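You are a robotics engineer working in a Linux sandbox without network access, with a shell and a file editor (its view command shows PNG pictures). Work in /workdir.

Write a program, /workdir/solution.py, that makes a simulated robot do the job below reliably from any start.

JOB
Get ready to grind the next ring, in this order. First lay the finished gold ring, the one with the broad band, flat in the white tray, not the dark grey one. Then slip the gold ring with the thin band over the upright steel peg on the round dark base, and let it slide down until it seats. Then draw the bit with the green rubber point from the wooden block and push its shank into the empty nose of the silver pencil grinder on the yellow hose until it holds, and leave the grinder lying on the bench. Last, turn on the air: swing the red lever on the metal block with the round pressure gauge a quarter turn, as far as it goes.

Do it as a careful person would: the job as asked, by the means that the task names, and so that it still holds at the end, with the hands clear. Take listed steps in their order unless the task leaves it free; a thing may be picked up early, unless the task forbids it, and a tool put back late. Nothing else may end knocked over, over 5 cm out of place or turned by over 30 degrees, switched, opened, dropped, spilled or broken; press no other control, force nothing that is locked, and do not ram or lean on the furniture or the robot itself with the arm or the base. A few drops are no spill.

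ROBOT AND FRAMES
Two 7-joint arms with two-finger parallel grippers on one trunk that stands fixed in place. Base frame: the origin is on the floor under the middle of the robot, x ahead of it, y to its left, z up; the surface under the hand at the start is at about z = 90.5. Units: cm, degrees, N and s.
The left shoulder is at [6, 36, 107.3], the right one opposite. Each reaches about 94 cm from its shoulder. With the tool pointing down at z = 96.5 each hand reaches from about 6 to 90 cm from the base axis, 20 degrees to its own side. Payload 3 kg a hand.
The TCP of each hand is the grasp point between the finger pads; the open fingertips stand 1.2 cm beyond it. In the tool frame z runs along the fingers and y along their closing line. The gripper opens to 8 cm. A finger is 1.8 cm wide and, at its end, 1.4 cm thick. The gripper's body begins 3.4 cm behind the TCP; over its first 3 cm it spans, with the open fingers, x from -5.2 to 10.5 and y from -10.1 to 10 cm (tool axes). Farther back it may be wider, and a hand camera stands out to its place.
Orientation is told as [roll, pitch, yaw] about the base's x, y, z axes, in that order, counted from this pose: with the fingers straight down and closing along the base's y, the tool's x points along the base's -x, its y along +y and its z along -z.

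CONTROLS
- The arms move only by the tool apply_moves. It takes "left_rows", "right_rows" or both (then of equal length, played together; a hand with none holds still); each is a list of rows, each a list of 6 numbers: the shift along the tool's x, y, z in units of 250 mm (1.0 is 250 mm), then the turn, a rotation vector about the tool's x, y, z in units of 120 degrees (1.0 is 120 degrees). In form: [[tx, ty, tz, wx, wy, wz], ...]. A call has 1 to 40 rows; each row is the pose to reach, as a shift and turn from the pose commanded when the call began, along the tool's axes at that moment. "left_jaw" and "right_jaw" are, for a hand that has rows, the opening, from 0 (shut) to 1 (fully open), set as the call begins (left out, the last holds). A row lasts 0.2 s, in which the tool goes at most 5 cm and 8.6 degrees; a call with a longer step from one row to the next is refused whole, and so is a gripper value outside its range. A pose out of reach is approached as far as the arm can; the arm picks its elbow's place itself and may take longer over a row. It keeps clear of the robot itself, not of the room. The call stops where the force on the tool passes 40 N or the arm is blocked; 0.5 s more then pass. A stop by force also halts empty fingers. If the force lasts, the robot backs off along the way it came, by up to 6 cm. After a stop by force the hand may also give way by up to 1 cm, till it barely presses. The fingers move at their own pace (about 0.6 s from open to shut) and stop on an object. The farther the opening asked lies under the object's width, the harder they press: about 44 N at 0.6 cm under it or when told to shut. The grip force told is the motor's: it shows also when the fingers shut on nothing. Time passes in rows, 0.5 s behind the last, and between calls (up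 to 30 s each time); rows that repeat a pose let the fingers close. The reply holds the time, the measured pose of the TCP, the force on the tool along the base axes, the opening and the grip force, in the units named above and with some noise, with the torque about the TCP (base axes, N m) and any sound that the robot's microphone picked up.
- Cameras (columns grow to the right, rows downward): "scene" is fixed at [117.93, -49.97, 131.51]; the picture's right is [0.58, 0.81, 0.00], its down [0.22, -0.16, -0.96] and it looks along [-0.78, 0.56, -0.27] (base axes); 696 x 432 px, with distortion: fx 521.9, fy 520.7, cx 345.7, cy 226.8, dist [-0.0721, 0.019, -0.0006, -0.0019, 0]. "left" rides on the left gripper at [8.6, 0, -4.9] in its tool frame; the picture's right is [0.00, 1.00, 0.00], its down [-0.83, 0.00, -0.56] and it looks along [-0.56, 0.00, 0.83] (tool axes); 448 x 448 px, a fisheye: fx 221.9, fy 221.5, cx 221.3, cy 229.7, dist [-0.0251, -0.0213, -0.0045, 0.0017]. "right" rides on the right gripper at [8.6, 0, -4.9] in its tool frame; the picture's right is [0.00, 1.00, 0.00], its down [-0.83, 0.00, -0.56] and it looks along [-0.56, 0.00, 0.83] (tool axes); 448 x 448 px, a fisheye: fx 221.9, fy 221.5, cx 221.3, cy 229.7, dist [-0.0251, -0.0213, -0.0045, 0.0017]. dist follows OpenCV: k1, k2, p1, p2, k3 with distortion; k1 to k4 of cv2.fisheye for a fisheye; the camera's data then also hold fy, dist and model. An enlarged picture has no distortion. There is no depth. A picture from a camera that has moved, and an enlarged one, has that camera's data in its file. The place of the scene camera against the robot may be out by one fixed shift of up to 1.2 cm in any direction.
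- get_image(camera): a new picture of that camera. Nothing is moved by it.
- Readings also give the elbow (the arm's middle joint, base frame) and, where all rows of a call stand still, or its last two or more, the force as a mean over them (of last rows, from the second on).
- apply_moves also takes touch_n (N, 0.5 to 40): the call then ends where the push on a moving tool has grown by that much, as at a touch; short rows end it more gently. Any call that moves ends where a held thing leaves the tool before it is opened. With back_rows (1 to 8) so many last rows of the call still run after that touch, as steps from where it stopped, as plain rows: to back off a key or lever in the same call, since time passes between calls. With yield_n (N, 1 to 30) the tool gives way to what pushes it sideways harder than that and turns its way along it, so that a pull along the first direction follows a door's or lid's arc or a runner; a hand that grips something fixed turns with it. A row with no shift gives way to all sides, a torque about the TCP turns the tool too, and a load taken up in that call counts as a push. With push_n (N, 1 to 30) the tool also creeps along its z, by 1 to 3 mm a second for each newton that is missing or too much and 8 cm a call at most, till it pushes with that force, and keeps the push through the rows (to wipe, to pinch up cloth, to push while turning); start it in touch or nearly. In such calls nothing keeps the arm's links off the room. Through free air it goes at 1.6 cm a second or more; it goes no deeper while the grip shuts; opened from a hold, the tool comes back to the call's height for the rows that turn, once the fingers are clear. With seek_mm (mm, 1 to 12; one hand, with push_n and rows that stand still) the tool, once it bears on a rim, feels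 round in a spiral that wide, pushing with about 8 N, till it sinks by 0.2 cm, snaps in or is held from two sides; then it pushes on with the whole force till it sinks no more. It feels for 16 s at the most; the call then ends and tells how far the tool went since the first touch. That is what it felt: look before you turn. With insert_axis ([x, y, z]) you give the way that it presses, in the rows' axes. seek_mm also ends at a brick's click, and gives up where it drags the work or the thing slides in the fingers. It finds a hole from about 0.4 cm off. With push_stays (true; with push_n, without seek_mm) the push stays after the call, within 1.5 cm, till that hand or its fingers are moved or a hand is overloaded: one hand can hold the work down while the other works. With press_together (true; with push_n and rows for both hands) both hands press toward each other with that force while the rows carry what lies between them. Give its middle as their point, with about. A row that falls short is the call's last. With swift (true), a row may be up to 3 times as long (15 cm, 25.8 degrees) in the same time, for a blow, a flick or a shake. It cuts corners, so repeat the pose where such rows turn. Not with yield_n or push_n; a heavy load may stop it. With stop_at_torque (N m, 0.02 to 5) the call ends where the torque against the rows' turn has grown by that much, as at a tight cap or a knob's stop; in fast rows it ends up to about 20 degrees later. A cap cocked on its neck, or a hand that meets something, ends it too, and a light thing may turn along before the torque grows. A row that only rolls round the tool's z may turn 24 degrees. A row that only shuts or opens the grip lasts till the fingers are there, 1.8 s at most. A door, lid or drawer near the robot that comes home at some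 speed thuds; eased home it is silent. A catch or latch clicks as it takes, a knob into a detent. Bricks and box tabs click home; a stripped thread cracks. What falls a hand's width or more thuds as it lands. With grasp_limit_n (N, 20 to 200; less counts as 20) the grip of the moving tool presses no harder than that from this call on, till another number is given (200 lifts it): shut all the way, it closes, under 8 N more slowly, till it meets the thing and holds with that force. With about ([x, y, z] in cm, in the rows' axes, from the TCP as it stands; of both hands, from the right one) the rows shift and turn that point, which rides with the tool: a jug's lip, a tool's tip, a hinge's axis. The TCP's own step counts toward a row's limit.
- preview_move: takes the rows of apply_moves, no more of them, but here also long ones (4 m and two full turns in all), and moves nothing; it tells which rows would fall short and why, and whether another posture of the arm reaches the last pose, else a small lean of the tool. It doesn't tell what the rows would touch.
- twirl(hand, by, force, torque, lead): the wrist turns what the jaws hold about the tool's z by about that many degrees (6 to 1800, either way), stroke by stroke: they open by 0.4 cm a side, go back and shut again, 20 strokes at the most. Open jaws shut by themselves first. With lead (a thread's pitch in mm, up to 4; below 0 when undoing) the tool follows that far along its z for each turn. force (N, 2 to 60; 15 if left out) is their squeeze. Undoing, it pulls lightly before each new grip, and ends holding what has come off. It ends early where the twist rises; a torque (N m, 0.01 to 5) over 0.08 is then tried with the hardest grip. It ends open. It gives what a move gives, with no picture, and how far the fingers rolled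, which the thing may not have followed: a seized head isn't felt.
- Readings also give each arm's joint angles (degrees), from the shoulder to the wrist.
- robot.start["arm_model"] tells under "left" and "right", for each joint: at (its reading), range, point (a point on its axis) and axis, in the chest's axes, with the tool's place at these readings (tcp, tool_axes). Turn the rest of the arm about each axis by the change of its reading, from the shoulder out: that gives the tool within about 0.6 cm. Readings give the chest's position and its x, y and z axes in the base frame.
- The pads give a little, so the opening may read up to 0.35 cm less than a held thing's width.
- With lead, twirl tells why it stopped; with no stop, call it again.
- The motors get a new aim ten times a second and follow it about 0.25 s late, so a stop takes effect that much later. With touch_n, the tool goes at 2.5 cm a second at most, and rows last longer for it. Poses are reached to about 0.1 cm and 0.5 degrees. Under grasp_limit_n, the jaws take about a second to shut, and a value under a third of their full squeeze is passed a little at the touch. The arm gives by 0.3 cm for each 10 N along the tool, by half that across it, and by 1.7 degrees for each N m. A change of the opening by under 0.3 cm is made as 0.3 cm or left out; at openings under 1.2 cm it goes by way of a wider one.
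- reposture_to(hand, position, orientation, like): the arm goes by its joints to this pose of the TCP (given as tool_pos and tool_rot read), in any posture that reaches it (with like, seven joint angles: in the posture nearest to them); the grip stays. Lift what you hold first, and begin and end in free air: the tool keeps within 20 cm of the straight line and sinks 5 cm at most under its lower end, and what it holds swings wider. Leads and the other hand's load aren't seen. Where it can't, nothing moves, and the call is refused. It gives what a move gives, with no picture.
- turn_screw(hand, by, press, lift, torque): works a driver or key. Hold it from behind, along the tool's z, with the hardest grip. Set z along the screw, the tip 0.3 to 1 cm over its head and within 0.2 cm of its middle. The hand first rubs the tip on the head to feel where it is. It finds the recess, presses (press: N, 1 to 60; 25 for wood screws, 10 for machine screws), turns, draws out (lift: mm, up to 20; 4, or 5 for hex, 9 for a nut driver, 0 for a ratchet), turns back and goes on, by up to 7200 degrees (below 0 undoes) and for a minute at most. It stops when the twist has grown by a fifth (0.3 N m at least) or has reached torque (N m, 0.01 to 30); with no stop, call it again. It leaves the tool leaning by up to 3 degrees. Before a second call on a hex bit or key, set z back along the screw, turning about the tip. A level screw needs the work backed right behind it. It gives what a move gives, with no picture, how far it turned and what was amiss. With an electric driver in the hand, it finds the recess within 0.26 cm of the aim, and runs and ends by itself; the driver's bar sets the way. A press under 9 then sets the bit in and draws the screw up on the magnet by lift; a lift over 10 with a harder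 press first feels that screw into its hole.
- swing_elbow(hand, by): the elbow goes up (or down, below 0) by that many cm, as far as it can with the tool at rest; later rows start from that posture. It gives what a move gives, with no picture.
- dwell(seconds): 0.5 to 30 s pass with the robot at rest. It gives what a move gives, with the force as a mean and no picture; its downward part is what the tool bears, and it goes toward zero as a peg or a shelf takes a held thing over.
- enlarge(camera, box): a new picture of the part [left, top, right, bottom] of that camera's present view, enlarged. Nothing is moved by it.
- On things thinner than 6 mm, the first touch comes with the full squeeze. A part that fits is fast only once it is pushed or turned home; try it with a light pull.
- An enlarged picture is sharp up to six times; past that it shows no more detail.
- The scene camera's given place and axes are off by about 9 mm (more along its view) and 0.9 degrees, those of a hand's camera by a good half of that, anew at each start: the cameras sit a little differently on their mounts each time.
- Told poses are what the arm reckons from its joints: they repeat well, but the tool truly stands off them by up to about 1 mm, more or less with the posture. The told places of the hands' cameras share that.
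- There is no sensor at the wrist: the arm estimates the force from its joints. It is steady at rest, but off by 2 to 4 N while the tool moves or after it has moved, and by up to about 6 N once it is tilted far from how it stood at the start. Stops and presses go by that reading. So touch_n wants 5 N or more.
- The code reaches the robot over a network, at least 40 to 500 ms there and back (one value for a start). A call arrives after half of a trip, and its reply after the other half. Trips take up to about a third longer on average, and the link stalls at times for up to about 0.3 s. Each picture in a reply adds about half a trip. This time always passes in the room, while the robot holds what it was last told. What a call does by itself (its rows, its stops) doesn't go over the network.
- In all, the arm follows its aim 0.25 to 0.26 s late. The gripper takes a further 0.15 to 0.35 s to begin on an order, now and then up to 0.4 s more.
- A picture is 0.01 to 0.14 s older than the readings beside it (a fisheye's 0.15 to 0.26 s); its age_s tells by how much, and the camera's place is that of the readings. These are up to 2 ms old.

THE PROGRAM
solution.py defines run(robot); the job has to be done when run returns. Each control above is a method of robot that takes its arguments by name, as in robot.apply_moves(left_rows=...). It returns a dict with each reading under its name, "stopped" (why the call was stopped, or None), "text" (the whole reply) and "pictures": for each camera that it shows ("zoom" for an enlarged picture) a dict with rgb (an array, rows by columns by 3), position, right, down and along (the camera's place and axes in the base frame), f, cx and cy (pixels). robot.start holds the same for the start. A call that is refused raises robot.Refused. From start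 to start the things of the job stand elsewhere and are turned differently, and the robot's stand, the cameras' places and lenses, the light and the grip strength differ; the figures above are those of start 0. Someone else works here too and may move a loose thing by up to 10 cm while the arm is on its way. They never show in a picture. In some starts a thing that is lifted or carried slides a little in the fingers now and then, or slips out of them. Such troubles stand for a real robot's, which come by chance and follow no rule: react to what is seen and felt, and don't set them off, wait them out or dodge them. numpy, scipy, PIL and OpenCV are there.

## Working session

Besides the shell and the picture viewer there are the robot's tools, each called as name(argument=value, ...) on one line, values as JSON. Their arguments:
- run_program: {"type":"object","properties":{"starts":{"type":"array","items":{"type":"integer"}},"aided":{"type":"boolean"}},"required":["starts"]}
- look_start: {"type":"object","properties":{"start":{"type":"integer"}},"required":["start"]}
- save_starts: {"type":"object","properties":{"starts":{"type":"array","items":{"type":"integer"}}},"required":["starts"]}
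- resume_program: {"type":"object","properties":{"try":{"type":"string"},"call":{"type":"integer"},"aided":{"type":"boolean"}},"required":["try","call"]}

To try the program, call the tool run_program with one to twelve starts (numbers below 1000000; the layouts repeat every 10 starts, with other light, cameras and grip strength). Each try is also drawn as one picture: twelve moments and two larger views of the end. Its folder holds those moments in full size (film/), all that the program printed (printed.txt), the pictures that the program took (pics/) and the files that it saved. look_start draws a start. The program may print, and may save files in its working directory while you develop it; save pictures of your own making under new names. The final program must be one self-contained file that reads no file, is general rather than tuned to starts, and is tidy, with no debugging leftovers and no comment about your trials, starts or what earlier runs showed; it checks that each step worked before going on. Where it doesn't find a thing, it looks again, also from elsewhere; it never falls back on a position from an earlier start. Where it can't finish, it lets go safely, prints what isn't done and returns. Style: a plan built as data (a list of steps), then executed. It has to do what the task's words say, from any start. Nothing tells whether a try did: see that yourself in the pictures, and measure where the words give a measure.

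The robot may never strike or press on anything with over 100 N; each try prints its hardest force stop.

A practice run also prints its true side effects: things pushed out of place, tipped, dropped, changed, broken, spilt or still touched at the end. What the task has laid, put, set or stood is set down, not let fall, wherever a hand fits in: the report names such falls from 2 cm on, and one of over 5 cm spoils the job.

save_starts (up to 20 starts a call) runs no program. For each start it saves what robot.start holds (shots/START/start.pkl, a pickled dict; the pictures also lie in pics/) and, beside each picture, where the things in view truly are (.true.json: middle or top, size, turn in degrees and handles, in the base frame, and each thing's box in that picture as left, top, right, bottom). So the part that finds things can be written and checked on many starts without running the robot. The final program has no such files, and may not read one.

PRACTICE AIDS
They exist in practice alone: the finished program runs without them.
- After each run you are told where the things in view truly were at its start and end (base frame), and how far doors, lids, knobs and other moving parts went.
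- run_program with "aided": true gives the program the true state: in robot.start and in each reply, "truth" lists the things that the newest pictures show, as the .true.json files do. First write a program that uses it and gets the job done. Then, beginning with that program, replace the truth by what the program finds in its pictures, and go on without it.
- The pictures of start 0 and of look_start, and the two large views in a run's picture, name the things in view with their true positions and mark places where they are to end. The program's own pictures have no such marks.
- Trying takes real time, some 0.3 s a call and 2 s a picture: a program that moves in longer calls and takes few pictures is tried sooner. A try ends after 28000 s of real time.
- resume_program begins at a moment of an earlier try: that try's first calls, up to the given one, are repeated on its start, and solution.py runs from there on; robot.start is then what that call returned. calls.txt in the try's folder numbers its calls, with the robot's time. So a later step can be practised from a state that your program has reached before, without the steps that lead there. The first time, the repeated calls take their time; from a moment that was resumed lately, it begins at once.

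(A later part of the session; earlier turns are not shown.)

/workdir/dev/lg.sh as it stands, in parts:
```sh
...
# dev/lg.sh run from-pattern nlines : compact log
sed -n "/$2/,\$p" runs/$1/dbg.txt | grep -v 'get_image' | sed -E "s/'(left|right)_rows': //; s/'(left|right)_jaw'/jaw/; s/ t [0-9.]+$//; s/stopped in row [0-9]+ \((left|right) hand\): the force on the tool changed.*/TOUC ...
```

run_program(starts=[54,55,56,57,58,59,60,61,62,63])

```text
start 54: the program ran to its end; ended at 465 s after 232 calls; force stops 0; side effects: rubber bit tipped; picture: runs/025_start54/film.png
truly, at the start (base frame, cm): broad cast ring middle [48.1, 15.8, 90.8], turned -10.0 degrees; white ring tray top [51.1, 47.1, 90.8], turned -98.0 degrees; rough ring middle [41.5, 20.6, 90.7], turned -155.0 degrees; steel ring peg top [48.7, -8.0, 94.4], turned 92.0 degrees; pencil air grinder middle [62.5, -10.2, 91.5], turned 80.0 degrees; red air cock middle [69.0, -33.7, 96.7], turned to 0.0 degrees (shut 0.0, open 90.0); steel ring peg middle [48.7, -8.0, 94.7], turned 92.0 degrees; knurled throttle collar middle [60.2, -10.1, 91.4], turned to 0.0 degrees (shut 0.0, open 90.0); yellow grinder hose middle [71.3, -21.8, 91.8]; blow gun trigger middle [67.2, -1.3, 91.4], turned to -0.0 degrees (shut 0.0, open 14.0); blue blow gun middle [69.6, 1.5, 91.4], turned 90.0 degrees; blue blow gun hose middle [76.8, -9.8, 91.0]; wooden ring stick middle [66.8, 26.0, 91.6], turned 94.0 degrees; cotton polishing mop middle [71.0, -50.5, 102.0], turned to 0.0 degrees (shut 0.0, open 360.0); white ring tray middle [51.1, 47.1, 91.3], turned -98.0 degrees
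truly, at the end (base frame, cm): broad cast ring middle [50.9, 47.2, 91.2], turned -2.0 degrees; white ring tray top [51.1, 47.1, 90.8], turned -98.0 degrees; rough ring middle [48.6, -8.0, 95.4], turned -165.0 degrees; steel ring peg top [48.7, -8.0, 94.4], turned 92.0 degrees; pencil air grinder middle [56.2, -10.2, 92.2], turned 100.0 degrees; red air cock middle [69.0, -33.7, 96.7], turned to 0.0 degrees (shut 0.0, open 90.0); white ring tray middle [51.1, 47.1, 91.3], turned -98.0 degrees; wooden ring stick middle [66.8, 26.0, 91.6], turned 94.0 degrees; vice jaw middle [38.2, -62.0, 97.5], slid to -0.0 (shut 0.0, open 8.0); yellow polishing cloth middle [75.2, 40.3, 90.6], its own corners [[84.0, 31.8, 90.6], [83.6, 48.6, 90.7], [66.9, 48.4, 90.8], [67.2, 31.7, 90.6]], 100% lying open; red rouge bar middle [75.0, 19.0, 91.6], turned 100.0 degrees; vice screw bar middle [30.7, -62.0, 95.1], turned to -0.0 degrees (shut 0.0, open 200.0); cotton polishing mop middle [71.0, -50.5, 102.0], turned to 0.0 degrees (shut 0.0, open 360.0); white felt bob middle [81.2, 10.1, 93.5], turned 90.0 degrees; press ram middle [88.0, 56.0, 104.2], slid to 0.0 (shut 0.0, open 4.2); blow gun trigger middle [67.2, -1.3, 91.4], turned to -0.0 degrees (shut 0.0, open 14.0)
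truly, parts that move: red air cock turns from 0 (shut) to 90 (open) degrees: 0 at the start, 0 to 0 on the way, 0 at the end; knurled throttle collar turns from 0 (shut) to 90 (open) degrees: 0 at the start, 0 to 0 on the way, 0 at the end; blow gun trigger turns from 0 (shut) to 14 (open) degrees: -0 at the start, -0 to -0 on the way, -0 at the end; cotton polishing mop turns from 0 (shut) to 360 (open) degrees: 0 at the start, 0 to 0 on the way, 0 at the end; vice jaw slides from 0 (shut) to 80 (open) mm: -0 at the start, -0 to -0 on the way, -0 at the end; vice screw bar turns from 0 (shut) to 200 (open) degrees: -0 at the start, -0 to -0 on the way, -0 at the end; press ram slides from 0 (shut) to 42 (open) mm: 0 at the start, 0 to 0 on the way, 0 at the end; bench scale tare button slides from 0 (shut) to 2 (open) mm: -0 at the start, -0 to -0 on the way, -0 at the end
Setback while trying to push the green bit into the grinder's nose: the bit didn't snap in
Setback while trying to push the green bit into the grinder's nose: the bit didn't snap in
Setback while trying to push the green bit into the grinder's nose: the bit didn't snap in
Setback while trying to push the green bit into the grinder's nose: the bit didn't go home
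Setback while trying to push the green bit into the grinder's nose: the grinder's nose isn't where the hand held it
Setback while trying to push the green bit into the grinder's nose: the grinder's nose isn't where the hand held it
Setback while trying to push the green bit into the grinder's nose: the grinder's nose isn't where the hand held it
Setback while trying to push the green bit into the grinder's nose: the grinder's nose isn't where the hand held it
Not done: push the green bit into the grinder's nose; leave the grinder lying on the bench; turn on the air

start 55: the program ran to its end; ended at 436 s after 215 calls; force stops 0; side effects: none; picture: runs/025_start55/film.png
truly, at the start (base frame, cm): broad cast ring middle [57.8, 10.7, 90.8], turned 71.0 degrees; white ring tray top [47.9, 37.8, 90.8], turned 154.0 degrees; rough ring middle [48.5, 21.4, 90.7], turned 154.0 degrees; steel ring peg top [45.6, 8.4, 94.4], turned 77.0 degrees; pencil air grinder middle [62.5, -5.2, 91.5], turned 80.0 degrees; red air cock middle [69.0, -28.8, 96.7], turned to 0.0 degrees (shut 0.0, open 90.0); white ring tray middle [47.9, 37.8, 91.3], turned 154.0 degrees; wooden ring stick middle [66.8, 31.0, 91.6], turned 94.0 degrees; red rouge bar middle [75.0, 24.0, 91.6], turned 100.0 degrees; steel ring peg middle [45.6, 8.4, 94.7], turned 77.0 degrees; yellow polishing cloth middle [75.2, 45.2, 90.6], its own corners [[84.0, 36.8, 90.6], [83.6, 53.5, 90.7], [66.9, 53.3, 90.8], [67.2, 36.7, 90.6]], 100% lying open; knurled throttle collar middle [60.2, -5.1, 91.4], turned to 0.0 degrees (shut 0.0, open 90.0); white felt bob middle [81.0, 15.0, 93.5], turned 90.0 degrees; yellow grinder hose middle [71.2, -16.8, 91.8]; blow gun trigger middle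 [67.2, 3.7, 91.4], turned to -0.0 degrees (shut 0.0, open 14.0)
truly, at the end (base frame, cm): broad cast ring middle [47.8, 37.9, 91.2], turned 21.0 degrees; white ring tray top [47.9, 37.8, 90.8], turned 154.0 degrees; rough ring middle [45.5, 8.4, 95.4], turned 164.0 degrees; steel ring peg top [45.6, 8.4, 94.4], turned 77.0 degrees; pencil air grinder middle [62.8, -5.1, 91.5], turned 79.0 degrees; red air cock middle [70.8, -27.0, 96.7], turned to 90.0 degrees (shut 0.0, open 90.0); white ring tray middle [47.9, 37.8, 91.3], turned 154.0 degrees; wooden ring stick middle [66.8, 31.0, 91.6], turned 94.0 degrees; vice jaw middle [38.2, -57.0, 97.5], slid to -0.0 (shut 0.0, open 8.0); red rouge bar middle [75.0, 24.0, 91.6], turned 100.0 degrees; vice screw bar middle [30.7, -57.0, 95.1], turned to -0.0 degrees (shut 0.0, open 200.0); steel ring peg middle [45.6, 8.4, 94.7], turned 77.0 degrees; yellow polishing cloth middle [75.2, 45.2, 90.6], its own corners [[84.0, 36.8, 90.6], [83.6, 53.5, 90.7], [66.9, 53.3, 90.8], [67.2, 36.7, 90.6]], 100% lying open; cotton polishing mop middle [71.0, -45.6, 102.0], turned to 0.0 degrees (shut 0.0, open 360.0); white felt bob middle [81.1, 14.9, 93.5], turned 90.0 degrees; blow gun trigger middle [67.2, 3.6, 91.4], turned to -0.0 degrees (shut 0.0, open 14.0)
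truly, parts that move: red air cock turns from 0 (shut) to 90 (open) degrees: 0 at the start, 0 to 90 on the way, 90 at the end; knurled throttle collar turns from 0 (shut) to 90 (open) degrees: 0 at the start, 0 to 0 on the way, 0 at the end; blow gun trigger turns from 0 (shut) to 14 (open) degrees: -0 at the start, -0 to -0 on the way, -0 at the end; vice jaw slides from 0 (shut) to 80 (open) mm: -0 at the start, -0 to -0 on the way, -0 at the end; vice screw bar turns from 0 (shut) to 200 (open) degrees: -0 at the start, -0 to -0 on the way, -0 at the end; cotton polishing mop turns from 0 (shut) to 360 (open) degrees: 0 at the start, 0 to 0 on the way, 0 at the end; press ram slides from 0 (shut) to 42 (open) mm: 0 at the start, 0 to 0 on the way, 0 at the end; bench scale tare button slides from 0 (shut) to 2 (open) mm: -0 at the start, -0 to -0 on the way, -0 at the end
Setback while trying to push the green bit into the grinder's nose: the bit has slipped out
All done.

start 56: the program ran to its end; ended at 320 s after 167 calls; force stops 0; side effects: none; picture: runs/025_start56/film.png
truly, at the start (base frame, cm): broad cast ring middle [46.5, 23.2, 90.8], turned 10.0 degrees; white ring tray top [46.1, 33.8, 90.8], turned -8.0 degrees; rough ring middle [45.7, -5.8, 90.7], turned 51.0 degrees; steel ring peg top [44.6, 5.2, 94.4], turned 47.0 degrees; pencil air grinder middle [62.5, -5.2, 91.5], turned 80.0 degrees; red air cock middle [69.0, -28.7, 96.7], turned to 0.0 degrees (shut 0.0, open 90.0); wooden ring stick middle [66.8, 31.0, 91.6], turned 94.0 degrees; white ring tray middle [46.1, 33.8, 91.3], turned -8.0 degrees; red rouge bar middle [75.0, 24.0, 91.6], turned 100.0 degrees; cotton polishing mop middle [71.0, -45.5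, 102.0], turned to 0.0 degrees (shut 0.0, open 360.0); yellow polishing cloth middle [75.2, 45.3, 90.6], its own corners [[84.0, 36.8, 90.6], [83.6, 53.6, 90.7], [66.9, 53.4, 90.8], [67.2, 36.7, 90.6]], 100% lying open; white felt bob middle [81.0, 15.0, 93.5], turned 90.0 degrees; steel ring peg middle [44.6, 5.2, 94.7], turned 47.0 degrees; yellow grinder hose middle [71.3, -16.8, 91.8]
truly, at the end (base frame, cm): broad cast ring middle [46.0, 33.9, 91.2], turned 11.0 degrees; white ring tray top [46.1, 33.8, 90.8], turned -8.0 degrees; rough ring middle [44.7, 5.2, 95.4], turned 15.0 degrees; steel ring peg top [44.6, 5.2, 94.4], turned 47.0 degrees; pencil air grinder middle [62.6, -5.1, 91.5], turned 79.0 degrees; red air cock middle [70.8, -27.0, 96.7], turned to 90.0 degrees (shut 0.0, open 90.0); white ring tray middle [46.1, 33.8, 91.3], turned -8.0 degrees; wooden ring stick middle [66.8, 31.0, 91.6], turned 94.0 degrees; vice jaw middle [38.2, -57.0, 97.5], slid to -0.0 (shut 0.0, open 8.0); red rouge bar middle [75.0, 24.0, 91.6], turned 100.0 degrees; vice screw bar middle [30.7, -57.0, 95.1], turned to -0.0 degrees (shut 0.0, open 200.0); yellow polishing cloth middle [75.2, 45.3, 90.6], its own corners [[84.0, 36.8, 90.6], [83.6, 53.6, 90.7], [66.9, 53.4, 90.8], [67.2, 36.7, 90.6]], 100% lying open; cotton polishing mop middle [71.0, -45.5, 102.0], turned to 0.0 degrees (shut 0.0, open 360.0); steel ring peg middle [44.6, 5.2, 94.7], turned 47.0 degrees; white felt bob middle [81.0, 15.3, 93.5], turned 90.0 degrees; blow gun trigger middle [67.2, 3.7, 91.4], turned to -0.0 degrees (shut 0.0, open 14.0)
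truly, parts that move: red air cock turns from 0 (shut) to 90 (open) degrees: 0 at the start, 0 to 90 on the way, 90 at the end; cotton polishing mop turns from 0 (shut) to 360 (open) degrees: 0 at the start, 0 to 0 on the way, 0 at the end; vice jaw slides from 0 (shut) to 80 (open) mm: -0 at the start, -0 to -0 on the way, -0 at the end; vice screw bar turns from 0 (shut) to 200 (open) degrees: -0 at the start, -0 to -0 on the way, -0 at the end; blow gun trigger turns from 0 (shut) to 14 (open) degrees: -0 at the start, -0 to -0 on the way, -0 at the end; knurled throttle collar turns from 0 (shut) to 90 (open) degrees: 0 at the start, 0 to 0.1 on the way, 0.1 at the end; press ram slides from 0 (shut) to 42 (open) mm: 0 at the start, 0 to 0 on the way, 0 at the end; blue cleaner button slides from 0 (shut) to 2 (open) mm: -0 at the start, -0 to -0 on the way, -0 at the end
All done.

start 57: the program ran to its end; ended at 327 s after 169 calls; force stops 0; side effects: none; picture: runs/025_start57/film.png
truly, at the start (base frame, cm): broad cast ring middle [35.0, 40.0, 90.8], turned 12.0 degrees; white ring tray top [50.0, 41.6, 90.8], turned -80.0 degrees; rough ring middle [53.2, 6.7, 90.7], turned -176.0 degrees; steel ring peg top [45.9, 25.5, 94.4], turned 102.0 degrees; pencil air grinder middle [57.5, -5.2, 91.5], turned 80.0 degrees; red air cock middle [64.0, -28.8, 96.7], turned to 0.0 degrees (shut 0.0, open 90.0); steel ring peg middle [45.9, 25.5, 94.7], turned 102.0 degrees; wooden ring stick middle [61.8, 31.0, 91.6], turned 94.0 degrees; white ring tray middle [50.0, 41.6, 91.3], turned -80.0 degrees; red rouge bar middle [70.0, 24.0, 91.6], turned 100.0 degrees; knurled throttle collar middle [55.2, -5.1, 91.4], turned to 0.0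 degrees (shut 0.0, open 90.0); white felt bob middle [76.0, 15.0, 93.5], turned 90.0 degrees; yellow grinder hose middle [66.2, -16.8, 91.8]; yellow polishing cloth middle [70.2, 45.2, 90.6], its own corners [[79.0, 36.8, 90.6], [78.6, 53.5, 90.7], [61.9, 53.3, 90.8], [62.2, 36.7, 90.6]], 100% lying open; blow gun trigger middle [62.2, 3.7, 91.4], turned to -0.0 degrees (shut 0.0, open 14.0); green rubber point middle [76.1, 9.1, 93.6], turned 90.0 degrees
truly, at the end (base frame, cm): broad cast ring middle [49.9, 41.8, 91.2], turned 1.0 degrees; white ring tray top [50.0, 41.7, 90.8], turned -80.0 degrees; rough ring middle [45.8, 25.6, 95.4], turned 120.0 degrees; steel ring peg top [45.9, 25.5, 94.4], turned 102.0 degrees; pencil air grinder middle [57.8, -4.9, 91.5], turned 79.0 degrees; red air cock middle [65.8, -27.0, 96.7], turned to 90.0 degrees (shut 0.0, open 90.0); white ring tray middle [50.0, 41.7, 91.3], turned -80.0 degrees; steel ring peg middle [45.9, 25.5, 94.7], turned 102.0 degrees; wooden ring stick middle [61.8, 31.0, 91.6], turned 94.0 degrees; red rouge bar middle [70.0, 24.0, 91.6], turned 100.0 degrees; vice jaw middle [33.2, -57.0, 97.5], slid to -0.0 (shut 0.0, open 8.0); yellow polishing cloth middle [70.2, 45.2, 90.6], its own corners [[79.0, 36.8, 90.6], [78.6, 53.5, 90.7], [61.9, 53.3, 90.8], [62.2, 36.7, 90.6]], 100% lying open; cotton polishing mop middle [66.0, -45.6, 102.0], turned to 0.0 degrees (shut 0.0, open 360.0); vice screw bar middle [25.7, -57.0, 95.1], turned to -0.0 degrees (shut 0.0, open 200.0); white felt bob middle [76.0, 15.2, 93.5], turned 91.0 degrees; blow gun trigger middle [62.2, 3.6, 91.4], turned to -0.0 degrees (shut 0.0, open 14.0)
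truly, parts that move: red air cock turns from 0 (shut) to 90 (open) degrees: 0 at the start, 0 to 90 on the way, 90 at the end; knurled throttle collar turns from 0 (shut) to 90 (open) degrees: 0 at the start, 0 to 0.1 on the way, -0 at the end; blow gun trigger turns from 0 (shut) to 14 (open) degrees: -0 at the start, -0 to -0 on the way, -0 at the end; vice jaw slides from 0 (shut) to 80 (open) mm: -0 at the start, -0 to -0 on the way, -0 at the end; cotton polishing mop turns from 0 (shut) to 360 (open) degrees: 0 at the start, 0 to 0 on the way, 0 at the end; vice screw bar turns from 0 (shut) to 200 (open) degrees: -0 at the start, -0 to -0 on the way, -0 at the end; press ram slides from 0 (shut) to 42 (open) mm: 0 at the start, 0 to 0 on the way, 0 at the end; bench scale tare button slides from 0 (shut) to 2 (open) mm: -0 at the start, -0 to -0 on the way, -0 at the end
All done.

start 58: the program ran to its end; ended at 314 s after 170 calls; force stops 0; side effects: none; picture: runs/025_start58/film.png
truly, at the start (base frame, cm): broad cast ring middle [46.5, 13.9, 90.8], turned 70.0 degrees; white ring tray top [48.2, 33.0, 90.8], turned -158.0 degrees; rough ring middle [49.8, 2.9, 90.7], turned 125.0 degrees; steel ring peg top [36.9, 1.9, 94.4], turned 91.0 degrees; pencil air grinder middle [57.5, -10.2, 91.5], turned 80.0 degrees; red air cock middle [64.0, -33.8, 96.7], turned to 0.0 degrees (shut 0.0, open 90.0); yellow grinder hose middle [66.2, -21.8, 91.8]; knurled throttle collar middle [55.2, -10.1, 91.4], turned to 0.0 degrees (shut 0.0, open 90.0); cotton polishing mop middle [66.0, -50.6, 102.0], turned to 0.0 degrees (shut 0.0, open 360.0); blue blow gun hose middle [71.8, -9.8, 91.0]; wooden ring stick middle [61.8,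 26.0, 91.6], turned 94.0 degrees; blow gun trigger middle [62.2, -1.3, 91.4], turned to -0.0 degrees (shut 0.0, open 14.0); blue blow gun middle [64.6, 1.5, 91.4], turned 90.0 degrees; red rouge bar middle [70.0, 19.0, 91.6], turned 100.0 degrees; white felt bob middle [76.0, 10.0, 93.5], turned 90.0 degrees; white ring tray middle [48.2, 33.0, 91.3], turned -158.0 degrees
truly, at the end (base frame, cm): broad cast ring middle [48.0, 33.1, 91.2], turned 1.0 degrees; white ring tray top [48.2, 33.0, 90.8], turned -158.0 degrees; rough ring middle [36.8, 2.0, 95.4], turned 149.0 degrees; steel ring peg top [36.9, 1.9, 94.4], turned 91.0 degrees; pencil air grinder middle [57.6, -10.1, 91.5], turned 81.0 degrees; red air cock middle [65.8, -32.0, 96.7], turned to 90.0 degrees (shut 0.0, open 90.0); white ring tray middle [48.2, 33.0, 91.3], turned -158.0 degrees; wooden ring stick middle [61.8, 26.0, 91.6], turned 94.0 degrees; yellow polishing cloth middle [70.2, 40.2, 90.6], its own corners [[79.0, 31.8, 90.6], [78.6, 48.5, 90.7], [61.9, 48.3, 90.8], [62.2, 31.7, 90.6]], 100% lying open; red rouge bar middle [70.0, 19.0, 91.6], turned 100.0 degrees; cotton polishing mop middle [66.0, -50.6, 102.0], turned to 0.0 degrees (shut 0.0, open 360.0); vice jaw middle [33.2, -62.0, 97.5], slid to -0.0 (shut 0.0, open 8.0); vice screw bar middle [25.7, -62.0, 95.1], turned to -0.0 degrees (shut 0.0, open 200.0); white felt bob middle [76.0, 10.0, 93.5], turned 93.0 degrees; press ram middle [83.0, 56.0, 104.2], slid to 0.0 (shut 0.0, open 4.2); steel ring peg middle [36.9, 1.9, 94.7], turned 91.0 degrees
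truly, parts that move: red air cock turns from 0 (shut) to 90 (open) degrees: 0 at the start, 0 to 90 on the way, 90 at the end; knurled throttle collar turns from 0 (shut) to 90 (open) degrees: 0 at the start, 0 to 0 on the way, 0 at the end; cotton polishing mop turns from 0 (shut) to 360 (open) degrees: 0 at the start, 0 to 0 on the way, 0 at the end; blow gun trigger turns from 0 (shut) to 14 (open) degrees: -0 at the start, -0 to -0 on the way, -0 at the end; vice jaw slides from 0 (shut) to 80 (open) mm: -0 at the start, -0 to -0 on the way, -0 at the end; vice screw bar turns from 0 (shut) to 200 (open) degrees: -0 at the start, -0 to -0 on the way, -0 at the end; press ram slides from 0 (shut) to 42 (open) mm: 0 at the start, 0 to 0 on the way, 0 at the end; bench scale tare button slides from 0 (shut) to 2 (open) mm: -0 at the start, -0 to -0 on the way, -0 at the end
All done.

start 59: the program ran to its end; ended at 297 s after 166 calls; force stops 0; side effects: none; picture: runs/025_start59/film.png
truly, at the start (base frame, cm): broad cast ring middle [40.3, 40.5, 90.8], turned -16.0 degrees; white ring tray top [52.6, 49.6, 90.8], turned -89.0 degrees; rough ring middle [46.4, 24.3, 90.7], turned -56.0 degrees; steel ring peg top [44.0, 5.9, 94.4], turned 83.0 degrees; pencil air grinder middle [57.5, -5.2, 91.5], turned 80.0 degrees; red air cock middle [64.0, -28.7, 96.7], turned to 0.0 degrees (shut 0.0, open 90.0); yellow grinder hose middle [66.3, -16.8, 91.8]; cotton polishing mop middle [66.0, -45.5, 102.0], turned to 0.0 degrees (shut 0.0, open 360.0); knurled throttle collar middle [55.2, -5.1, 91.4], turned to 0.0 degrees (shut 0.0, open 90.0); blue blow gun hose middle [71.8, -4.8, 91.0]; blow gun trigger middle [62.2, 3.7,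 91.4], turned to -0.0 degrees (shut 0.0, open 14.0); blue blow gun middle [64.6, 6.5, 91.4], turned 90.0 degrees; wooden ring stick middle [61.8, 31.0, 91.6], turned 94.0 degrees; white ring tray middle [52.6, 49.6, 91.3], turned -89.0 degrees; steel ring peg middle [44.0, 5.9, 94.7], turned 83.0 degrees; yellow polishing cloth middle [70.2, 45.3, 90.6], its own corners [[79.0, 36.8, 90.6], [78.6, 53.6, 90.7], [61.9, 53.4, 90.8], [62.2, 36.7, 90.6]], 100% lying open
truly, at the end (base frame, cm): broad cast ring middle [52.4, 49.3, 91.2], turned -16.0 degrees; white ring tray top [52.6, 49.6, 90.8], turned -89.0 degrees; rough ring middle [44.1, 5.9, 95.4], turned -3.0 degrees; steel ring peg top [44.0, 5.9, 94.4], turned 83.0 degrees; pencil air grinder middle [57.7, -5.0, 91.5], turned 81.0 degrees; red air cock middle [65.8, -27.0, 96.7], turned to 90.0 degrees (shut 0.0, open 90.0); wooden ring stick middle [61.8, 31.0, 91.6], turned 94.0 degrees; white ring tray middle [52.6, 49.6, 91.3], turned -89.0 degrees; red rouge bar middle [70.0, 24.0, 91.6], turned 100.0 degrees; vice jaw middle [33.2, -57.0, 97.5], slid to -0.0 (shut 0.0, open 8.0); yellow polishing cloth middle [70.2, 45.3, 90.6], its own corners [[79.0, 36.8, 90.6], [78.6, 53.6, 90.7], [61.9, 53.4, 90.8], [62.2, 36.7, 90.6]], 100% lying open; cotton polishing mop middle [66.0, -45.5, 102.0], turned to 0.0 degrees (shut 0.0, open 360.0); vice screw bar middle [25.7, -57.0, 95.1], turned to -0.0 degrees (shut 0.0, open 200.0); white felt bob middle [76.0, 15.2, 93.5], turned 90.0 degrees; steel ring peg middle [44.0, 5.9, 94.7], turned 83.0 degrees; blow gun trigger middle [62.2, 3.7, 91.4], turned to -0.0 degrees (shut 0.0, open 14.0)
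truly, parts that move: red air cock turns from 0 (shut) to 90 (open) degrees: 0 at the start, 0 to 90 on the way, 90 at the end; cotton polishing mop turns from 0 (shut) to 360 (open) degrees: 0 at the start, 0 to 0 on the way, 0 at the end; knurled throttle collar turns from 0 (shut) to 90 (open) degrees: 0 at the start, 0 to 0 on the way, 0 at the end; blow gun trigger turns from 0 (shut) to 14 (open) degrees: -0 at the start, -0 to -0 on the way, -0 at the end; vice jaw slides from 0 (shut) to 80 (open) mm: -0 at the start, -0 to -0 on the way, -0 at the end; vice screw bar turns from 0 (shut) to 200 (open) degrees: -0 at the start, -0 to -0 on the way, -0 at the end; press ram slides from 0 (shut) to 42 (open) mm: 0 at the start, 0 to 0 on the way, 0 at the end; press lever turns from 0 (shut) to 110 (open) degrees: -0 at the start, -0 to -0 on the way, -0 at the end
All done.

start 60: the program ran to its end; ended at 288 s after 172 calls; force stops 0; side effects: none; picture: runs/025_start60/film.png
truly, at the start (base frame, cm): broad cast ring middle [56.2, 8.3, 90.8], turned -55.0 degrees; white ring tray top [50.7, 46.3, 90.8], turned 179.0 degrees; rough ring middle [60.1, 21.9, 90.7], turned -97.0 degrees; steel ring peg top [48.2, -7.0, 94.4], turned 179.0 degrees; pencil air grinder middle [62.5, -5.2, 91.5], turned 80.0 degrees; red air cock middle [69.0, -28.7, 96.7], turned to 0.0 degrees (shut 0.0, open 90.0); wooden ring stick middle [66.8, 31.0, 91.6], turned 94.0 degrees; cotton polishing mop middle [71.0, -45.5, 102.0], turned to 0.0 degrees (shut 0.0, open 360.0); red rouge bar middle [75.0, 24.0, 91.6], turned 100.0 degrees; blow gun trigger middle [67.2, 3.7, 91.4], turned to -0.0 degrees (shut 0.0, open 14.0); blue blow gun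 middle [69.6, 6.5, 91.4], turned 90.0 degrees; white felt bob middle [81.0, 15.0, 93.5], turned 90.0 degrees; steel ring peg middle [48.2, -7.0, 94.7], turned 179.0 degrees; white ring tray middle [50.7, 46.3, 91.3], turned 179.0 degrees; green rubber point middle [81.1, 9.1, 93.6], turned 90.0 degrees; knurled throttle collar middle [60.2, -5.1, 91.4], turned to 0.0 degrees (shut 0.0, open 90.0)
truly, at the end (base frame, cm): broad cast ring middle [50.6, 46.4, 91.2], turned 18.0 degrees; white ring tray top [50.7, 46.3, 90.8], turned 179.0 degrees; rough ring middle [48.1, -7.0, 95.4], turned -168.0 degrees; steel ring peg top [48.2, -7.0, 94.4], turned 179.0 degrees; pencil air grinder middle [62.8, -4.9, 91.5], turned 79.0 degrees; red air cock middle [70.8, -27.0, 96.7], turned to 90.0 degrees (shut 0.0, open 90.0); white ring tray middle [50.7, 46.3, 91.3], turned 179.0 degrees; wooden ring stick middle [66.8, 31.0, 91.6], turned 94.0 degrees; vice jaw middle [38.2, -57.0, 97.5], slid to -0.0 (shut 0.0, open 8.0); red rouge bar middle [75.0, 24.0, 91.6], turned 100.0 degrees; vice screw bar middle [30.7, -57.0, 95.1], turned to -0.0 degrees (shut 0.0, open 200.0); yellow polishing cloth middle [75.2, 45.3, 90.6], its own corners [[84.0, 36.8, 90.6], [83.6, 53.6, 90.7], [66.9, 53.4, 90.8], [67.2, 36.7, 90.6]], 100% lying open; cotton polishing mop middle [71.0, -45.5, 102.0], turned to 0.0 degrees (shut 0.0, open 360.0); white felt bob middle [81.0, 15.1, 93.5], turned 91.0 degrees; blow gun trigger middle [67.2, 3.7, 91.4], turned to -0.0 degrees (shut 0.0, open 14.0); blue blow gun middle [69.6, 6.5, 91.4], turned 90.0 degrees
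truly, parts that move: red air cock turns from 0 (shut) to 90 (open) degrees: 0 at the start, 0 to 90 on the way, 90 at the end; cotton polishing mop turns from 0 (shut) to 360 (open) degrees: 0 at the start, 0 to 0 on the way, 0 at the end; blow gun trigger turns from 0 (shut) to 14 (open) degrees: -0 at the start, -0 to -0 on the way, -0 at the end; knurled throttle collar turns from 0 (shut) to 90 (open) degrees: 0 at the start, 0 to 0 on the way, 0 at the end; vice jaw slides from 0 (shut) to 80 (open) mm: -0 at the start, -0 to -0 on the way, -0 at the end; vice screw bar turns from 0 (shut) to 200 (open) degrees: -0 at the start, -0 to -0 on the way, -0 at the end; press ram slides from 0 (shut) to 42 (open) mm: 0 at the start, 0 to 0 on the way, 0 at the end; bench scale tare button slides from 0 (shut) to 2 (open) mm: -0 at the start, -0 to -0 on the way, -0 at the end
All done.

start 61: the program ran to its end; ended at 378 s after 168 calls; force stops 0; side effects: none; picture: runs/025_start61/film.png
truly, at the start (base frame, cm): broad cast ring middle [33.7, 30.2, 90.8], turned 93.0 degrees; white ring tray top [41.9, 50.5, 90.8], turned -162.0 degrees; rough ring middle [42.9, 15.4, 90.7], turned -112.0 degrees; steel ring peg top [38.4, 5.8, 94.4], turned -19.0 degrees; pencil air grinder middle [57.5, -0.2, 91.5], turned 80.0 degrees; red air cock middle [64.0, -23.8, 96.7], turned to 0.0 degrees (shut 0.0, open 90.0); cotton polishing mop middle [66.0, -40.6, 102.0], turned to 0.0 degrees (shut 0.0, open 360.0); wooden ring stick middle [61.8, 36.0, 91.6], turned 94.0 degrees; yellow grinder hose middle [66.2, -11.8, 91.8]; white ring tray middle [41.9, 50.5, 91.3], turned -162.0 degrees; knurled throttle collar middle [55.2, -0.1,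 91.4], turned to 0.0 degrees (shut 0.0, open 90.0); steel ring peg middle [38.4, 5.8, 94.7], turned -19.0 degrees; red rouge bar middle [70.0, 29.0, 91.6], turned 100.0 degrees; blow gun trigger middle [62.2, 8.7, 91.4], turned to -0.0 degrees (shut 0.0, open 14.0); blue blow gun hose middle [71.8, 0.2, 91.0]; blue blow gun middle [64.6, 11.5, 91.4], turned 90.0 degrees
truly, at the end (base frame, cm): broad cast ring middle [41.6, 50.7, 91.2], turned 163.0 degrees; white ring tray top [41.9, 50.6, 90.8], turned -162.0 degrees; rough ring middle [38.5, 5.8, 95.4], turned -21.0 degrees; steel ring peg top [38.4, 5.8, 94.4], turned -19.0 degrees; pencil air grinder middle [57.9, 0.0, 91.5], turned 80.0 degrees; red air cock middle [65.8, -22.0, 96.7], turned to 90.0 degrees (shut 0.0, open 90.0); wooden ring stick middle [61.8, 36.0, 91.6], turned 94.0 degrees; red rouge bar middle [70.0, 29.0, 91.6], turned 100.0 degrees; vice jaw middle [33.2, -52.0, 97.5], slid to -0.0 (shut 0.0, open 8.0); white ring tray middle [41.9, 50.6, 91.3], turned -162.0 degrees; cotton polishing mop middle [66.0, -40.6, 102.0], turned to 0.0 degrees (shut 0.0, open 360.0); yellow polishing cloth middle [70.2, 50.2, 90.6], its own corners [[79.0, 41.8, 90.6], [78.6, 58.5, 90.7], [61.9, 58.3, 90.8], [62.2, 41.7, 90.6]], 100% lying open; white felt bob middle [76.1, 20.3, 93.5], turned 91.0 degrees; vice screw bar middle [25.7, -52.0, 95.1], turned to -0.0 degrees (shut 0.0, open 200.0); blow gun trigger middle [62.2, 8.6, 91.4], turned to -0.0 degrees (shut 0.0, open 14.0); blue blow gun middle [64.6, 11.5, 91.4], turned 90.0 degrees
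truly, parts that move: red air cock turns from 0 (shut) to 90 (open) degrees: 0 at the start, 0 to 90 on the way, 90 at the end; cotton polishing mop turns from 0 (shut) to 360 (open) degrees: 0 at the start, 0 to 0 on the way, 0 at the end; knurled throttle collar turns from 0 (shut) to 90 (open) degrees: 0 at the start, 0 to 0.1 on the way, 0 at the end; blow gun trigger turns from 0 (shut) to 14 (open) degrees: -0 at the start, -0 to -0 on the way, -0 at the end; vice jaw slides from 0 (shut) to 80 (open) mm: -0 at the start, -0 to -0 on the way, -0 at the end; vice screw bar turns from 0 (shut) to 200 (open) degrees: -0 at the start, -0 to -0 on the way, -0 at the end; bench scale tare button slides from 0 (shut) to 2 (open) mm: -0 at the start, -0 to -0 on the way, -0 at the end; press ram slides from 0 (shut) to 42 (open) mm: 0 at the start, 0 to 0 on the way, 0 at the end
All done.

start 62: the program ran to its end; ended at 311 s after 167 calls; force stops 0; side effects: none; picture: runs/025_start62/film.png
truly, at the start (base frame, cm): broad cast ring middle [57.4, 31.3, 90.8], turned 157.0 degrees; white ring tray top [53.0, 48.7, 90.8], turned -6.0 degrees; rough ring middle [52.5, 29.1, 90.7], turned 154.0 degrees; steel ring peg top [46.7, 4.6, 94.4], turned 23.0 degrees; pencil air grinder middle [67.5, -5.2, 91.5], turned 80.0 degrees; red air cock middle [74.0, -28.8, 96.7], turned to 0.0 degrees (shut 0.0, open 90.0); knurled throttle collar middle [65.2, -5.1, 91.4], turned to 0.0 degrees (shut 0.0, open 90.0); steel ring peg middle [46.7, 4.6, 94.7], turned 23.0 degrees; yellow grinder hose middle [76.2, -16.8, 91.8]
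truly, at the end (base frame, cm): broad cast ring middle [52.6, 48.9, 91.2], turned 157.0 degrees; white ring tray top [53.0, 48.8, 90.8], turned -6.0 degrees; rough ring middle [46.6, 4.6, 95.4], turned 164.0 degrees; steel ring peg top [46.7, 4.6, 94.4], turned 23.0 degrees; pencil air grinder middle [67.7, -4.8, 91.5], turned 79.0 degrees; red air cock middle [75.8, -27.0, 96.7], turned to 90.0 degrees (shut 0.0, open 90.0); white ring tray middle [53.0, 48.8, 91.3], turned -6.0 degrees; vice jaw middle [43.2, -57.0, 97.5], slid to -0.0 (shut 0.0, open 8.0); wooden ring stick middle [71.8, 31.0, 91.6], turned 94.0 degrees; vice screw bar middle [35.7, -57.0, 95.1], turned to -0.0 degrees (shut 0.0, open 200.0); steel ring peg middle [46.7, 4.6, 94.7], turned 23.0 degrees; red rouge bar middle [80.0, 24.0, 91.6], turned 100.0 degrees; yellow polishing cloth middle [80.2, 45.2, 90.6], its own corners [[89.0, 36.8, 90.6], [88.6, 53.5, 90.7], [71.9, 53.3, 90.8], [72.2, 36.7, 90.6]], 100% lying open; cotton polishing mop middle [76.0, -45.6, 102.0], turned to 0.0 degrees (shut 0.0, open 360.0); blow gun trigger middle [72.2, 3.6, 91.4], turned to -0.0 degrees (shut 0.0, open 14.0); white felt bob middle [86.0, 15.2, 93.5], turned 90.0 degrees
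truly, parts that move: red air cock turns from 0 (shut) to 90 (open) degrees: 0 at the start, 0 to 90 on the way, 90 at the end; knurled throttle collar turns from 0 (shut) to 90 (open) degrees: 0 at the start, 0 to 0 on the way, 0 at the end; vice jaw slides from 0 (shut) to 80 (open) mm: -0 at the start, -0 to -0 on the way, -0 at the end; vice screw bar turns from 0 (shut) to 200 (open) degrees: -0 at the start, -0 to -0 on the way, -0 at the end; cotton polishing mop turns from 0 (shut) to 360 (open) degrees: 0 at the start, 0 to 0 on the way, 0 at the end; blow gun trigger turns from 0 (shut) to 14 (open) degrees: -0 at the start, -0 to -0 on the way, -0 at the end; press ram slides from 0 (shut) to 42 (open) mm: 0 at the start, 0 to 0 on the way, 0 at the end; bench scale tare button slides from 0 (shut) to 2 (open) mm: -0 at the start, -0 to -0 on the way, -0 at the end
All done.

start 63: the program ran to its end; ended at 292 s after 172 calls; force stops 0; side effects: none; picture: runs/025_start63/film.png
truly, at the start (base frame, cm): broad cast ring middle [43.7, 10.6, 90.8], turned -29.0 degrees; white ring tray top [43.1, 42.1, 90.8], turned 48.0 degrees; rough ring middle [52.9, 9.2, 90.7], turned -98.0 degrees; steel ring peg top [55.0, 22.5, 94.4], turned -154.0 degrees; pencil air grinder middle [62.5, -0.2, 91.5], turned 80.0 degrees; red air cock middle [69.0, -23.8, 96.7], turned to 0.0 degrees (shut 0.0, open 90.0); cotton polishing mop middle [71.0, -40.6, 102.0], turned to 0.0 degrees (shut 0.0, open 360.0); steel ring peg middle [55.0, 22.5, 94.7], turned -154.0 degrees; yellow grinder hose middle [71.2, -11.8, 91.8]; wooden ring stick middle [66.8, 36.0, 91.6], turned 94.0 degrees; knurled throttle collar middle [60.2, -0.1, 91.4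], turned to 0.0 degrees (shut 0.0, open 90.0); red rouge bar middle [75.0, 29.0, 91.6], turned 100.0 degrees; white ring tray middle [43.1, 42.1, 91.3], turned 48.0 degrees; white felt bob middle [81.0, 20.0, 93.5], turned 90.0 degrees; blow gun trigger middle [67.2, 8.7, 91.4], turned to -0.0 degrees (shut 0.0, open 14.0); blue blow gun middle [69.6, 11.5, 91.4], turned 90.0 degrees
truly, at the end (base frame, cm): broad cast ring middle [42.9, 42.2, 91.2], turned -19.0 degrees; white ring tray top [43.1, 42.2, 90.8], turned 48.0 degrees; rough ring middle [54.9, 22.5, 95.4], turned -168.0 degrees; steel ring peg top [55.0, 22.5, 94.4], turned -154.0 degrees; pencil air grinder middle [63.0, 0.0, 91.5], turned 80.0 degrees; red air cock middle [70.8, -22.0, 96.7], turned to 90.0 degrees (shut 0.0, open 90.0); steel ring peg middle [55.0, 22.5, 94.7], turned -154.0 degrees; white ring tray middle [43.1, 42.2, 91.3], turned 48.0 degrees; wooden ring stick middle [66.8, 36.0, 91.6], turned 94.0 degrees; vice jaw middle [38.2, -52.0, 97.5], slid to -0.0 (shut 0.0, open 8.0); vice screw bar middle [30.7, -52.0, 95.1], turned to -0.0 degrees (shut 0.0, open 200.0); red rouge bar middle [75.0, 29.0, 91.6], turned 100.0 degrees; cotton polishing mop middle [71.0, -40.6, 102.0], turned to 0.0 degrees (shut 0.0, open 360.0); yellow polishing cloth middle [75.2, 50.2, 90.6], its own corners [[84.0, 41.8, 90.6], [83.6, 58.5, 90.7], [66.9, 58.3, 90.8], [67.2, 41.7, 90.6]], 100% lying open; blow gun trigger middle [67.3, 8.6, 91.4], turned to -0.0 degrees (shut 0.0, open 14.0); white felt bob middle [81.0, 20.1, 93.5], turned 90.0 degrees
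truly, parts that move: red air cock turns from 0 (shut) to 90 (open) degrees: 0 at the start, 0 to 90 on the way, 90 at the end; cotton polishing mop turns from 0 (shut) to 360 (open) degrees: 0 at the start, 0 to 0 on the way, 0 at the end; knurled throttle collar turns from 0 (shut) to 90 (open) degrees: 0 at the start, 0 to 0 on the way, 0 at the end; blow gun trigger turns from 0 (shut) to 14 (open) degrees: -0 at the start, -0 to -0 on the way, -0 at the end; vice jaw slides from 0 (shut) to 80 (open) mm: -0 at the start, -0 to -0 on the way, -0 at the end; vice screw bar turns from 0 (shut) to 200 (open) degrees: -0 at the start, -0 to -0 on the way, -0 at the end; blue cleaner button slides from 0 (shut) to 2 (open) mm: -0 at the start, -0 to -0 on the way, -0 at the end
All done.
```

```bash
cd /workdir && sed -n '/measure_grinder/,$p' runs/025_start54/dbg.txt | grep -v get_image | sed -E "s/'(left|right)_rows': //; s/'(left|right)_jaw'/jaw/; s/ t [0-9.]+$//; s/stopped in row [0-9]+ \((left|right) hand\): the force on the tool changed.*/TOUCH/; s/\{'camera': '(.)[a-z]+', 'box.*/\1/; s/( q[0-9.]+){8,}/ q../; s/TEXT.*(It felt|seek|The tool)/TEXT \1/" | cut -c1-170 | head -120
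```

```text
 q0.92    measure_grinder ([ 70.15 -10.6   91.4 ] [ 1.   -0.05 -0.01])
124 R {5} [63.34, -10.28, 95.58] [0.0, -0.1, -2.9] F[0.1, 1.2, -1.2] w3.39  
125 R {'touch_n': 8.0, 10} [63.42, -10.28, 92.34] [0.0, -0.1, -2.9] F[0.2, 1.5, -0.1] w3.39  
126 R {'touch_n': 5.0, 19} [63.42, -10.28, 91.7] [0.0, 0.0, -2.9] F[-0.1, 1.8, 1.1] w3.39 TOUCH
127 R {2} [63.41, -10.29, 91.8] [0.0, -0.1, -2.9] F[0.1, 1.4, 0.0] w3.39  
128 R {3, jaw: 0.0} [63.41, -10.29, 91.8] [0.0, -0.1, -2.9] F[-0.1, 1.4, -0.1] w1.47  
129 R {6} [63.38, -10.33, 97.82] [0.0, -0.1, -2.9] F[-0.9, 0.9, -3.5] w1.47  
130 R {21} [61.08, -8.13, 102.96] [0.2, -35.3, 89.8] F[-1.3, 1.7, -1.9] w1.47  
131 L {11} [58.85, 7.8, 113.59] [-57.3, -13.3, 19.5] F[-0.3, -0.6, -1.9] w0.54  
132 L {5} [61.1, 3.18, 110.45] [-57.3, -13.3, 19.5] F[0.2, -1.3, 0.0] w0.54  
133 enlarge l
 q..    measure_nose ([ 61.14  -2.56 106.57] [0.02 0.81 0.59])
134 enlarge l
    measure_held_bit ([-0.17  0.04 -0.55] [0.38 0.   0.92])
135 L {3} [61.3, 1.17, 109.36] [-55.8, -12.6, 17.9] F[-0.4, -0.5, -1.2] w0.54  
136 enlarge l
 q0.85    measure_nose ([ 60.95  -2.47 106.68] [-0.02  0.81  0.59])
137 enlarge l
    measure_held_bit ([-0.15  0.02 -0.54] [0.38 0.   0.93])
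138 L {2} [61.07, 0.92, 109.19] [-55.9, -12.6, 17.9] F[-0.1, -1.5, 0.7] w0.54  
139 L {'touch_n': 6.0, 16} [61.14, -0.16, 108.45] [-55.8, -12.6, 17.8] F[-0.9, -1.9, -1.8] w0.54 TOUCH
140 L {'push_n': 20, 'seek_mm': 3, 'insert_axis': [0.35, -0.0, 0.94], 3} [61.28, -0.65, 108.0] [-56.4, -13.6, 17.6] F[0.2, 3.6, 5.7] w0.54  
   TEXT time_s: 275.2 | left_tool_pos: [61.28, -0.65, 108.0] | left_tool_rot: [-56.4, -13.6, 17.6] | left_wrist_force: [0.2, 3.6, 5.7] | left_mean force: [-0.51, 4.33, 4.
!!! the bit didn't snap in
141 L {4} [61.14, 1.45, 109.4] [-56.0, -12.8, 17.9] F[-1.1, -3.5, 1.0] w0.54  
142 R {2} [61.09, -8.12, 102.94] [0.1, -34.8, 89.9] F[1.5, 0.9, -3.3] w1.47  
143 L {4} [58.42, 7.74, 113.95] [-56.6, -13.5, 19.6] F[-1.6, -2.3, -0.2] w0.54  
144 L {5} [60.89, 3.27, 110.71] [-56.6, -13.5, 19.6] F[-0.6, -1.3, -2.0] w0.54  
145 enlarge l
 q..    measure_nose ([ 61.08  -2.68 106.6 ] [0.01 0.8  0.6 ])
146 enlarge l
    measure_held_bit ([-0.15  0.02 -0.6 ] [0.42 0.   0.91])
147 L {3} [61.22, 1.03, 109.46] [-55.7, -13.8, 19.7] F[-0.2, -1.2, -2.4] w0.54  
148 L {2} [61.24, 1.06, 109.35] [-55.7, -14.3, 19.7] F[-0.6, -0.7, -0.5] w0.54  
149 L {2} [61.26, 1.07, 109.46] [-55.7, -14.3, 19.2] F[-0.9, -0.5, -0.5] w0.54  
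150 enlarge l
 q0.87    measure_nose ([ 60.93  -2.53 106.69] [-0.01  0.8   0.6 ])
151 enlarge l
    measure_held_bit ([-0.15  0.02 -0.6 ] [0.42 0.   0.91])
152 L {3} [60.86, 0.76, 109.14] [-55.4, -13.9, 19.5] F[-0.8, -1.1, -2.2] w0.54  
153 L {2} [60.88, 0.74, 109.26] [-55.4, -13.9, 19.5] F[-1.5, -1.9, -2.6] w0.54  
154 L {2} [60.83, 0.8, 109.19] [-56.0, -14.4, 19.6] F[-1.5, -2.2, 0.1] w0.54  
155 L {'touch_n': 6.0, 16} [60.86, 0.07, 108.63] [-56.0, -14.4, 19.7] F[-0.2, -0.6, 1.7] w0.54 TOUCH
156 L {'push_n': 25, 'seek_mm': 3, 'insert_axis': [0.41, 0.0, 0.91], 3} [60.86, -1.76, 107.27] [-55.8, -14.1, 19.8] F[-0.3, -1.6, -2.4] w0.54 stopped in row 3 (left hand)
   TEXT time_s: 312.4 | left_tool_pos: [60.86, -1.76, 107.27] | left_tool_rot: [-55.8, -14.1, 19.8] | left_wrist_force: [-0.3, -1.6, -2.4] | left_mean force: [-0.46, 5.12
!!! the bit didn't snap in
157 L {5} [60.88, 0.82, 109.16] [-55.9, -14.2, 19.9] F[-0.8, -1.1, -0.3] w0.54  
158 R {2} [61.26, -9.1, 102.8] [0.4, -34.4, 89.4] F[-0.2, -0.3, -3.3] w1.47  
159 R {2} [60.97, -8.11, 102.97] [0.0, -35.0, 90.1] F[1.4, 0.5, -2.7] w1.47  
160 L {4} [58.25, 7.35, 114.21] [-56.1, -14.8, 20.5] F[-1.0, -2.5, -0.8] w0.54  
161 L {5} [60.94, 2.99, 110.78] [-56.0, -14.7, 20.9] F[-0.5, -0.7, 0.0] w0.54  
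162 enlarge l
 q..    measure_nose ([ 60.82  -2.8  106.64] [0.07 0.79 0.61])
163 enlarge l
    measure_held_bit ([-0.17  0.01 -0.64] [0.46 0.   0.89])
164 L {3} [61.3, 0.9, 109.5] [-54.6, -14.2, 18.7] F[-1.3, -0.9, -1.5] w0.54  
165 L {2} [61.3, 0.82, 109.52] [-54.3, -14.6, 18.7] F[0.0, -2.5, -1.1] w0.54  
166 enlarge l
 q0.82    measure_nose ([ 60.85  -2.79 106.57] [-0.   0.8  0.6])
167 enlarge l
    measure_held_bit ([-0.18  0.02 -0.63] [0.47 0.   0.88])
168 L {3} [61.52, 0.4, 109.13] [-54.3, -14.6, 18.7] F[-0.8, -2.0, 0.1] w0.54  
169 L {'touch_n': 6.0, 16} [61.57, -0.22, 108.56] [-54.3, -14.6, 18.7] F[0.1, -1.2, 0.9] w0.54 TOUCH
170 L {'push_n': 25, 'seek_mm': 3, 'insert_axis': [0.4, -0.02, 0.92], 3} [62.04, -3.41, 106.24] [-53.8, -14.0, 17.9] F[0.4, -1.5, 0.8] w0.54 stopped in row 3 (left hand):
   TEXT time_s: 344.9 | left_tool_pos: [62.04, -3.41, 106.24] | left_tool_rot: [-53.8, -14.0, 17.9] | left_wrist_force: [0.4, -1.5, 0.8] | left_mean force: [-0.06, 11.61,
!!! the bit didn't snap in
171 L {4} [62.03, -0.96, 108.11] [-53.8, -14.0, 17.9] F[0.8, -1.0, -2.0] w0.54  
172 R {2} [61.07, -8.98, 102.82] [0.5, -34.7, 89.4] F[1.0, 1.8, -1.8] w1.47  
173 R {2} [61.04, -8.13, 102.93] [0.0, -34.9, 90.2] F[0.8, 1.8, -2.7] w1.47  
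174 L {5} [58.15, 6.98, 113.86] [-56.1, -16.5, 23.5] F[-0.7, -1.5, -0.3] w0.54  
175 L {5} [61.06, 2.61, 110.7] [-56.1, -16.5, 23.5] F[-1.1, -2.7, -0.4] w0.54  
176 enlarge l
 q..    measure_nose ([ 61.    -4.49 105.42] [-0.03  0.78  0.62])
177 enlarge l
    measure_held_bit ([-0.22  0.02 -0.65] [0.49 0.   0.87])
178 L {4} [60.98, -0.89, 108.32] [-56.1, -18.6, 25.5] F[-0.3, -1.1, -0.2] w0.54  
179 enlarge l
 q0.85    measure_nose ([ 60.85  -4.35 105.46] [0.01 0.79 0.62])
180 enlarge l
    measure_held_bit ([-0.24  0.01 -0.64] [0.51 0.   0.86])
181 L {2} [60.94, -1.11, 108.05] [-56.1, -18.6, 25.5] F[0.7, -1.5, -0.7] w0.54  
182 L {'touch_n': 6.0, 16} [60.97, -2.05, 107.32] [-56.1, -19.1, 25.5] F[-1.1, -2.5, -1.4] w0.54 TOUCH
183 L {'push_n': 30, 'seek_mm': 3, 'insert_axis': [0.53, -0.0, 0.84], 3} [61.08, -6.74, 103.65] [-56.6, -19.3, 26.3] F[0.2, -2.2, -0.4] w0.54 stopped in row 3 (left hand)
   TEXT time_s: 372.0 | left_tool_pos: [61.08, -6.74, 103.65] | left_tool_rot: [-56.6, -19.3, 26.3] | left_wrist_force: [0.2, -2.2, -0.4] | left_mean force: [-0.98, 12.1,
184 enlarge l
 q..    measure_nose ([ 62.12  -5.44 103.68] [-0.08  0.81  0.58])
    bare_shank inf
!!! the bit didn't go home
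185 L {4} [60.81, -4.27, 105.46] [-56.7, -19.3, 26.3] F[-0.2, -2.3, 0.3] w0.54  pop
186 R {2} [61.15, -9.06, 102.72] [0.4, -34.5, 89.5] F[1.6, 1.3, -3.6] w1.47  
187 R {2} [60.99, -8.1, 102.99] [0.0, -35.2, 89.8] F[0.7, 0.0, -0.8] w1.47  
188 L {5} [58.0, 5.07, 111.39] [-59.2, -19.5, 29.6] F[-0.2, -0.8, -0.3] w0.54  
189 L {5} [61.54, 1.02, 108.65] [-59.2, -19.5, 29.6] F[-1.8, -1.4, 0.4] w0.54  
190 enlarge l
 q..    measure_nose ([ 62.08  -5.32 104.71] [-0.06  0.77  0.63])
191 enlarge l
    measure_held_bit ([-0.32  0.03 -0.69] [0.52 0.   0.86])
192 L {4} [61.9, -1.81, 107.57] [-56.5, -21.0, 28.5] F[-0.1, -1.6, -0.9] w0.54  
193 enlarge l
 q0.35    measure_nose None
!!! the grinder's nose isn't where the hand held it
194 R {2} [61.11, -8.09, 102.98] [-0.1, -34.7, 90.3] F[1.3, 2.1, -1.5] w1.47  
195 L {4} [58.41, 3.9, 112.02] [-56.6, -20.6, 28.7] F[-1.6, -3.1, -1.7] w0.54  
196 L {5} [61.8, -0.02, 108.93] [-56.6, -20.6, 28.6] F[-0.2, -2.3, 0.5] w0.54  
197 enlarge l
 q..    measure_nose ([ 62.41  -5.1  104.72] [-0.01  0.82  0.57])
198 enlarge l
    measure_held_bit ([-0.35  0.03 -0.69] [0.52 0.   0.85])
199 L {3} [62.46, -1.36, 107.38] [-59.7, -17.5, 27.0] F[-2.4, -2.2, -0.7] w0.54  
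200 L {2} [62.48, -1.43, 107.22] [-59.6, -17.1, 26.9] F[-1.8, -1.5, 0.1] w0.54  
201 L {2} [62.36, -1.45, 107.36] [-59.6, -17.1, 26.9] F[-2.0, -2.7, -0.9] w0.54  
202 enlarge l
 q0.39    measure_nose None
!!! the grinder's nose isn't where the hand held it
203 R {2} [61.01, -8.06, 103.03] [0.0, -35.1, 90.0] F[1.2, 0.2, -0.8] w1.47  
204 L {4} [59.24, 4.65, 111.61] [-59.4, -17.8, 26.4] F[-2.2, -2.3, -2.2] w0.54  
205 L {4} [62.43, 0.46, 108.71] [-59.4, -17.7, 26.4] F[-0.8, -1.9, 0.7] w0.54  
206 enlarge l
 q..    measure_nose ([ 62.07  -4.   105.01] [-0.03  0.87  0.49])
207 enlarge l
```

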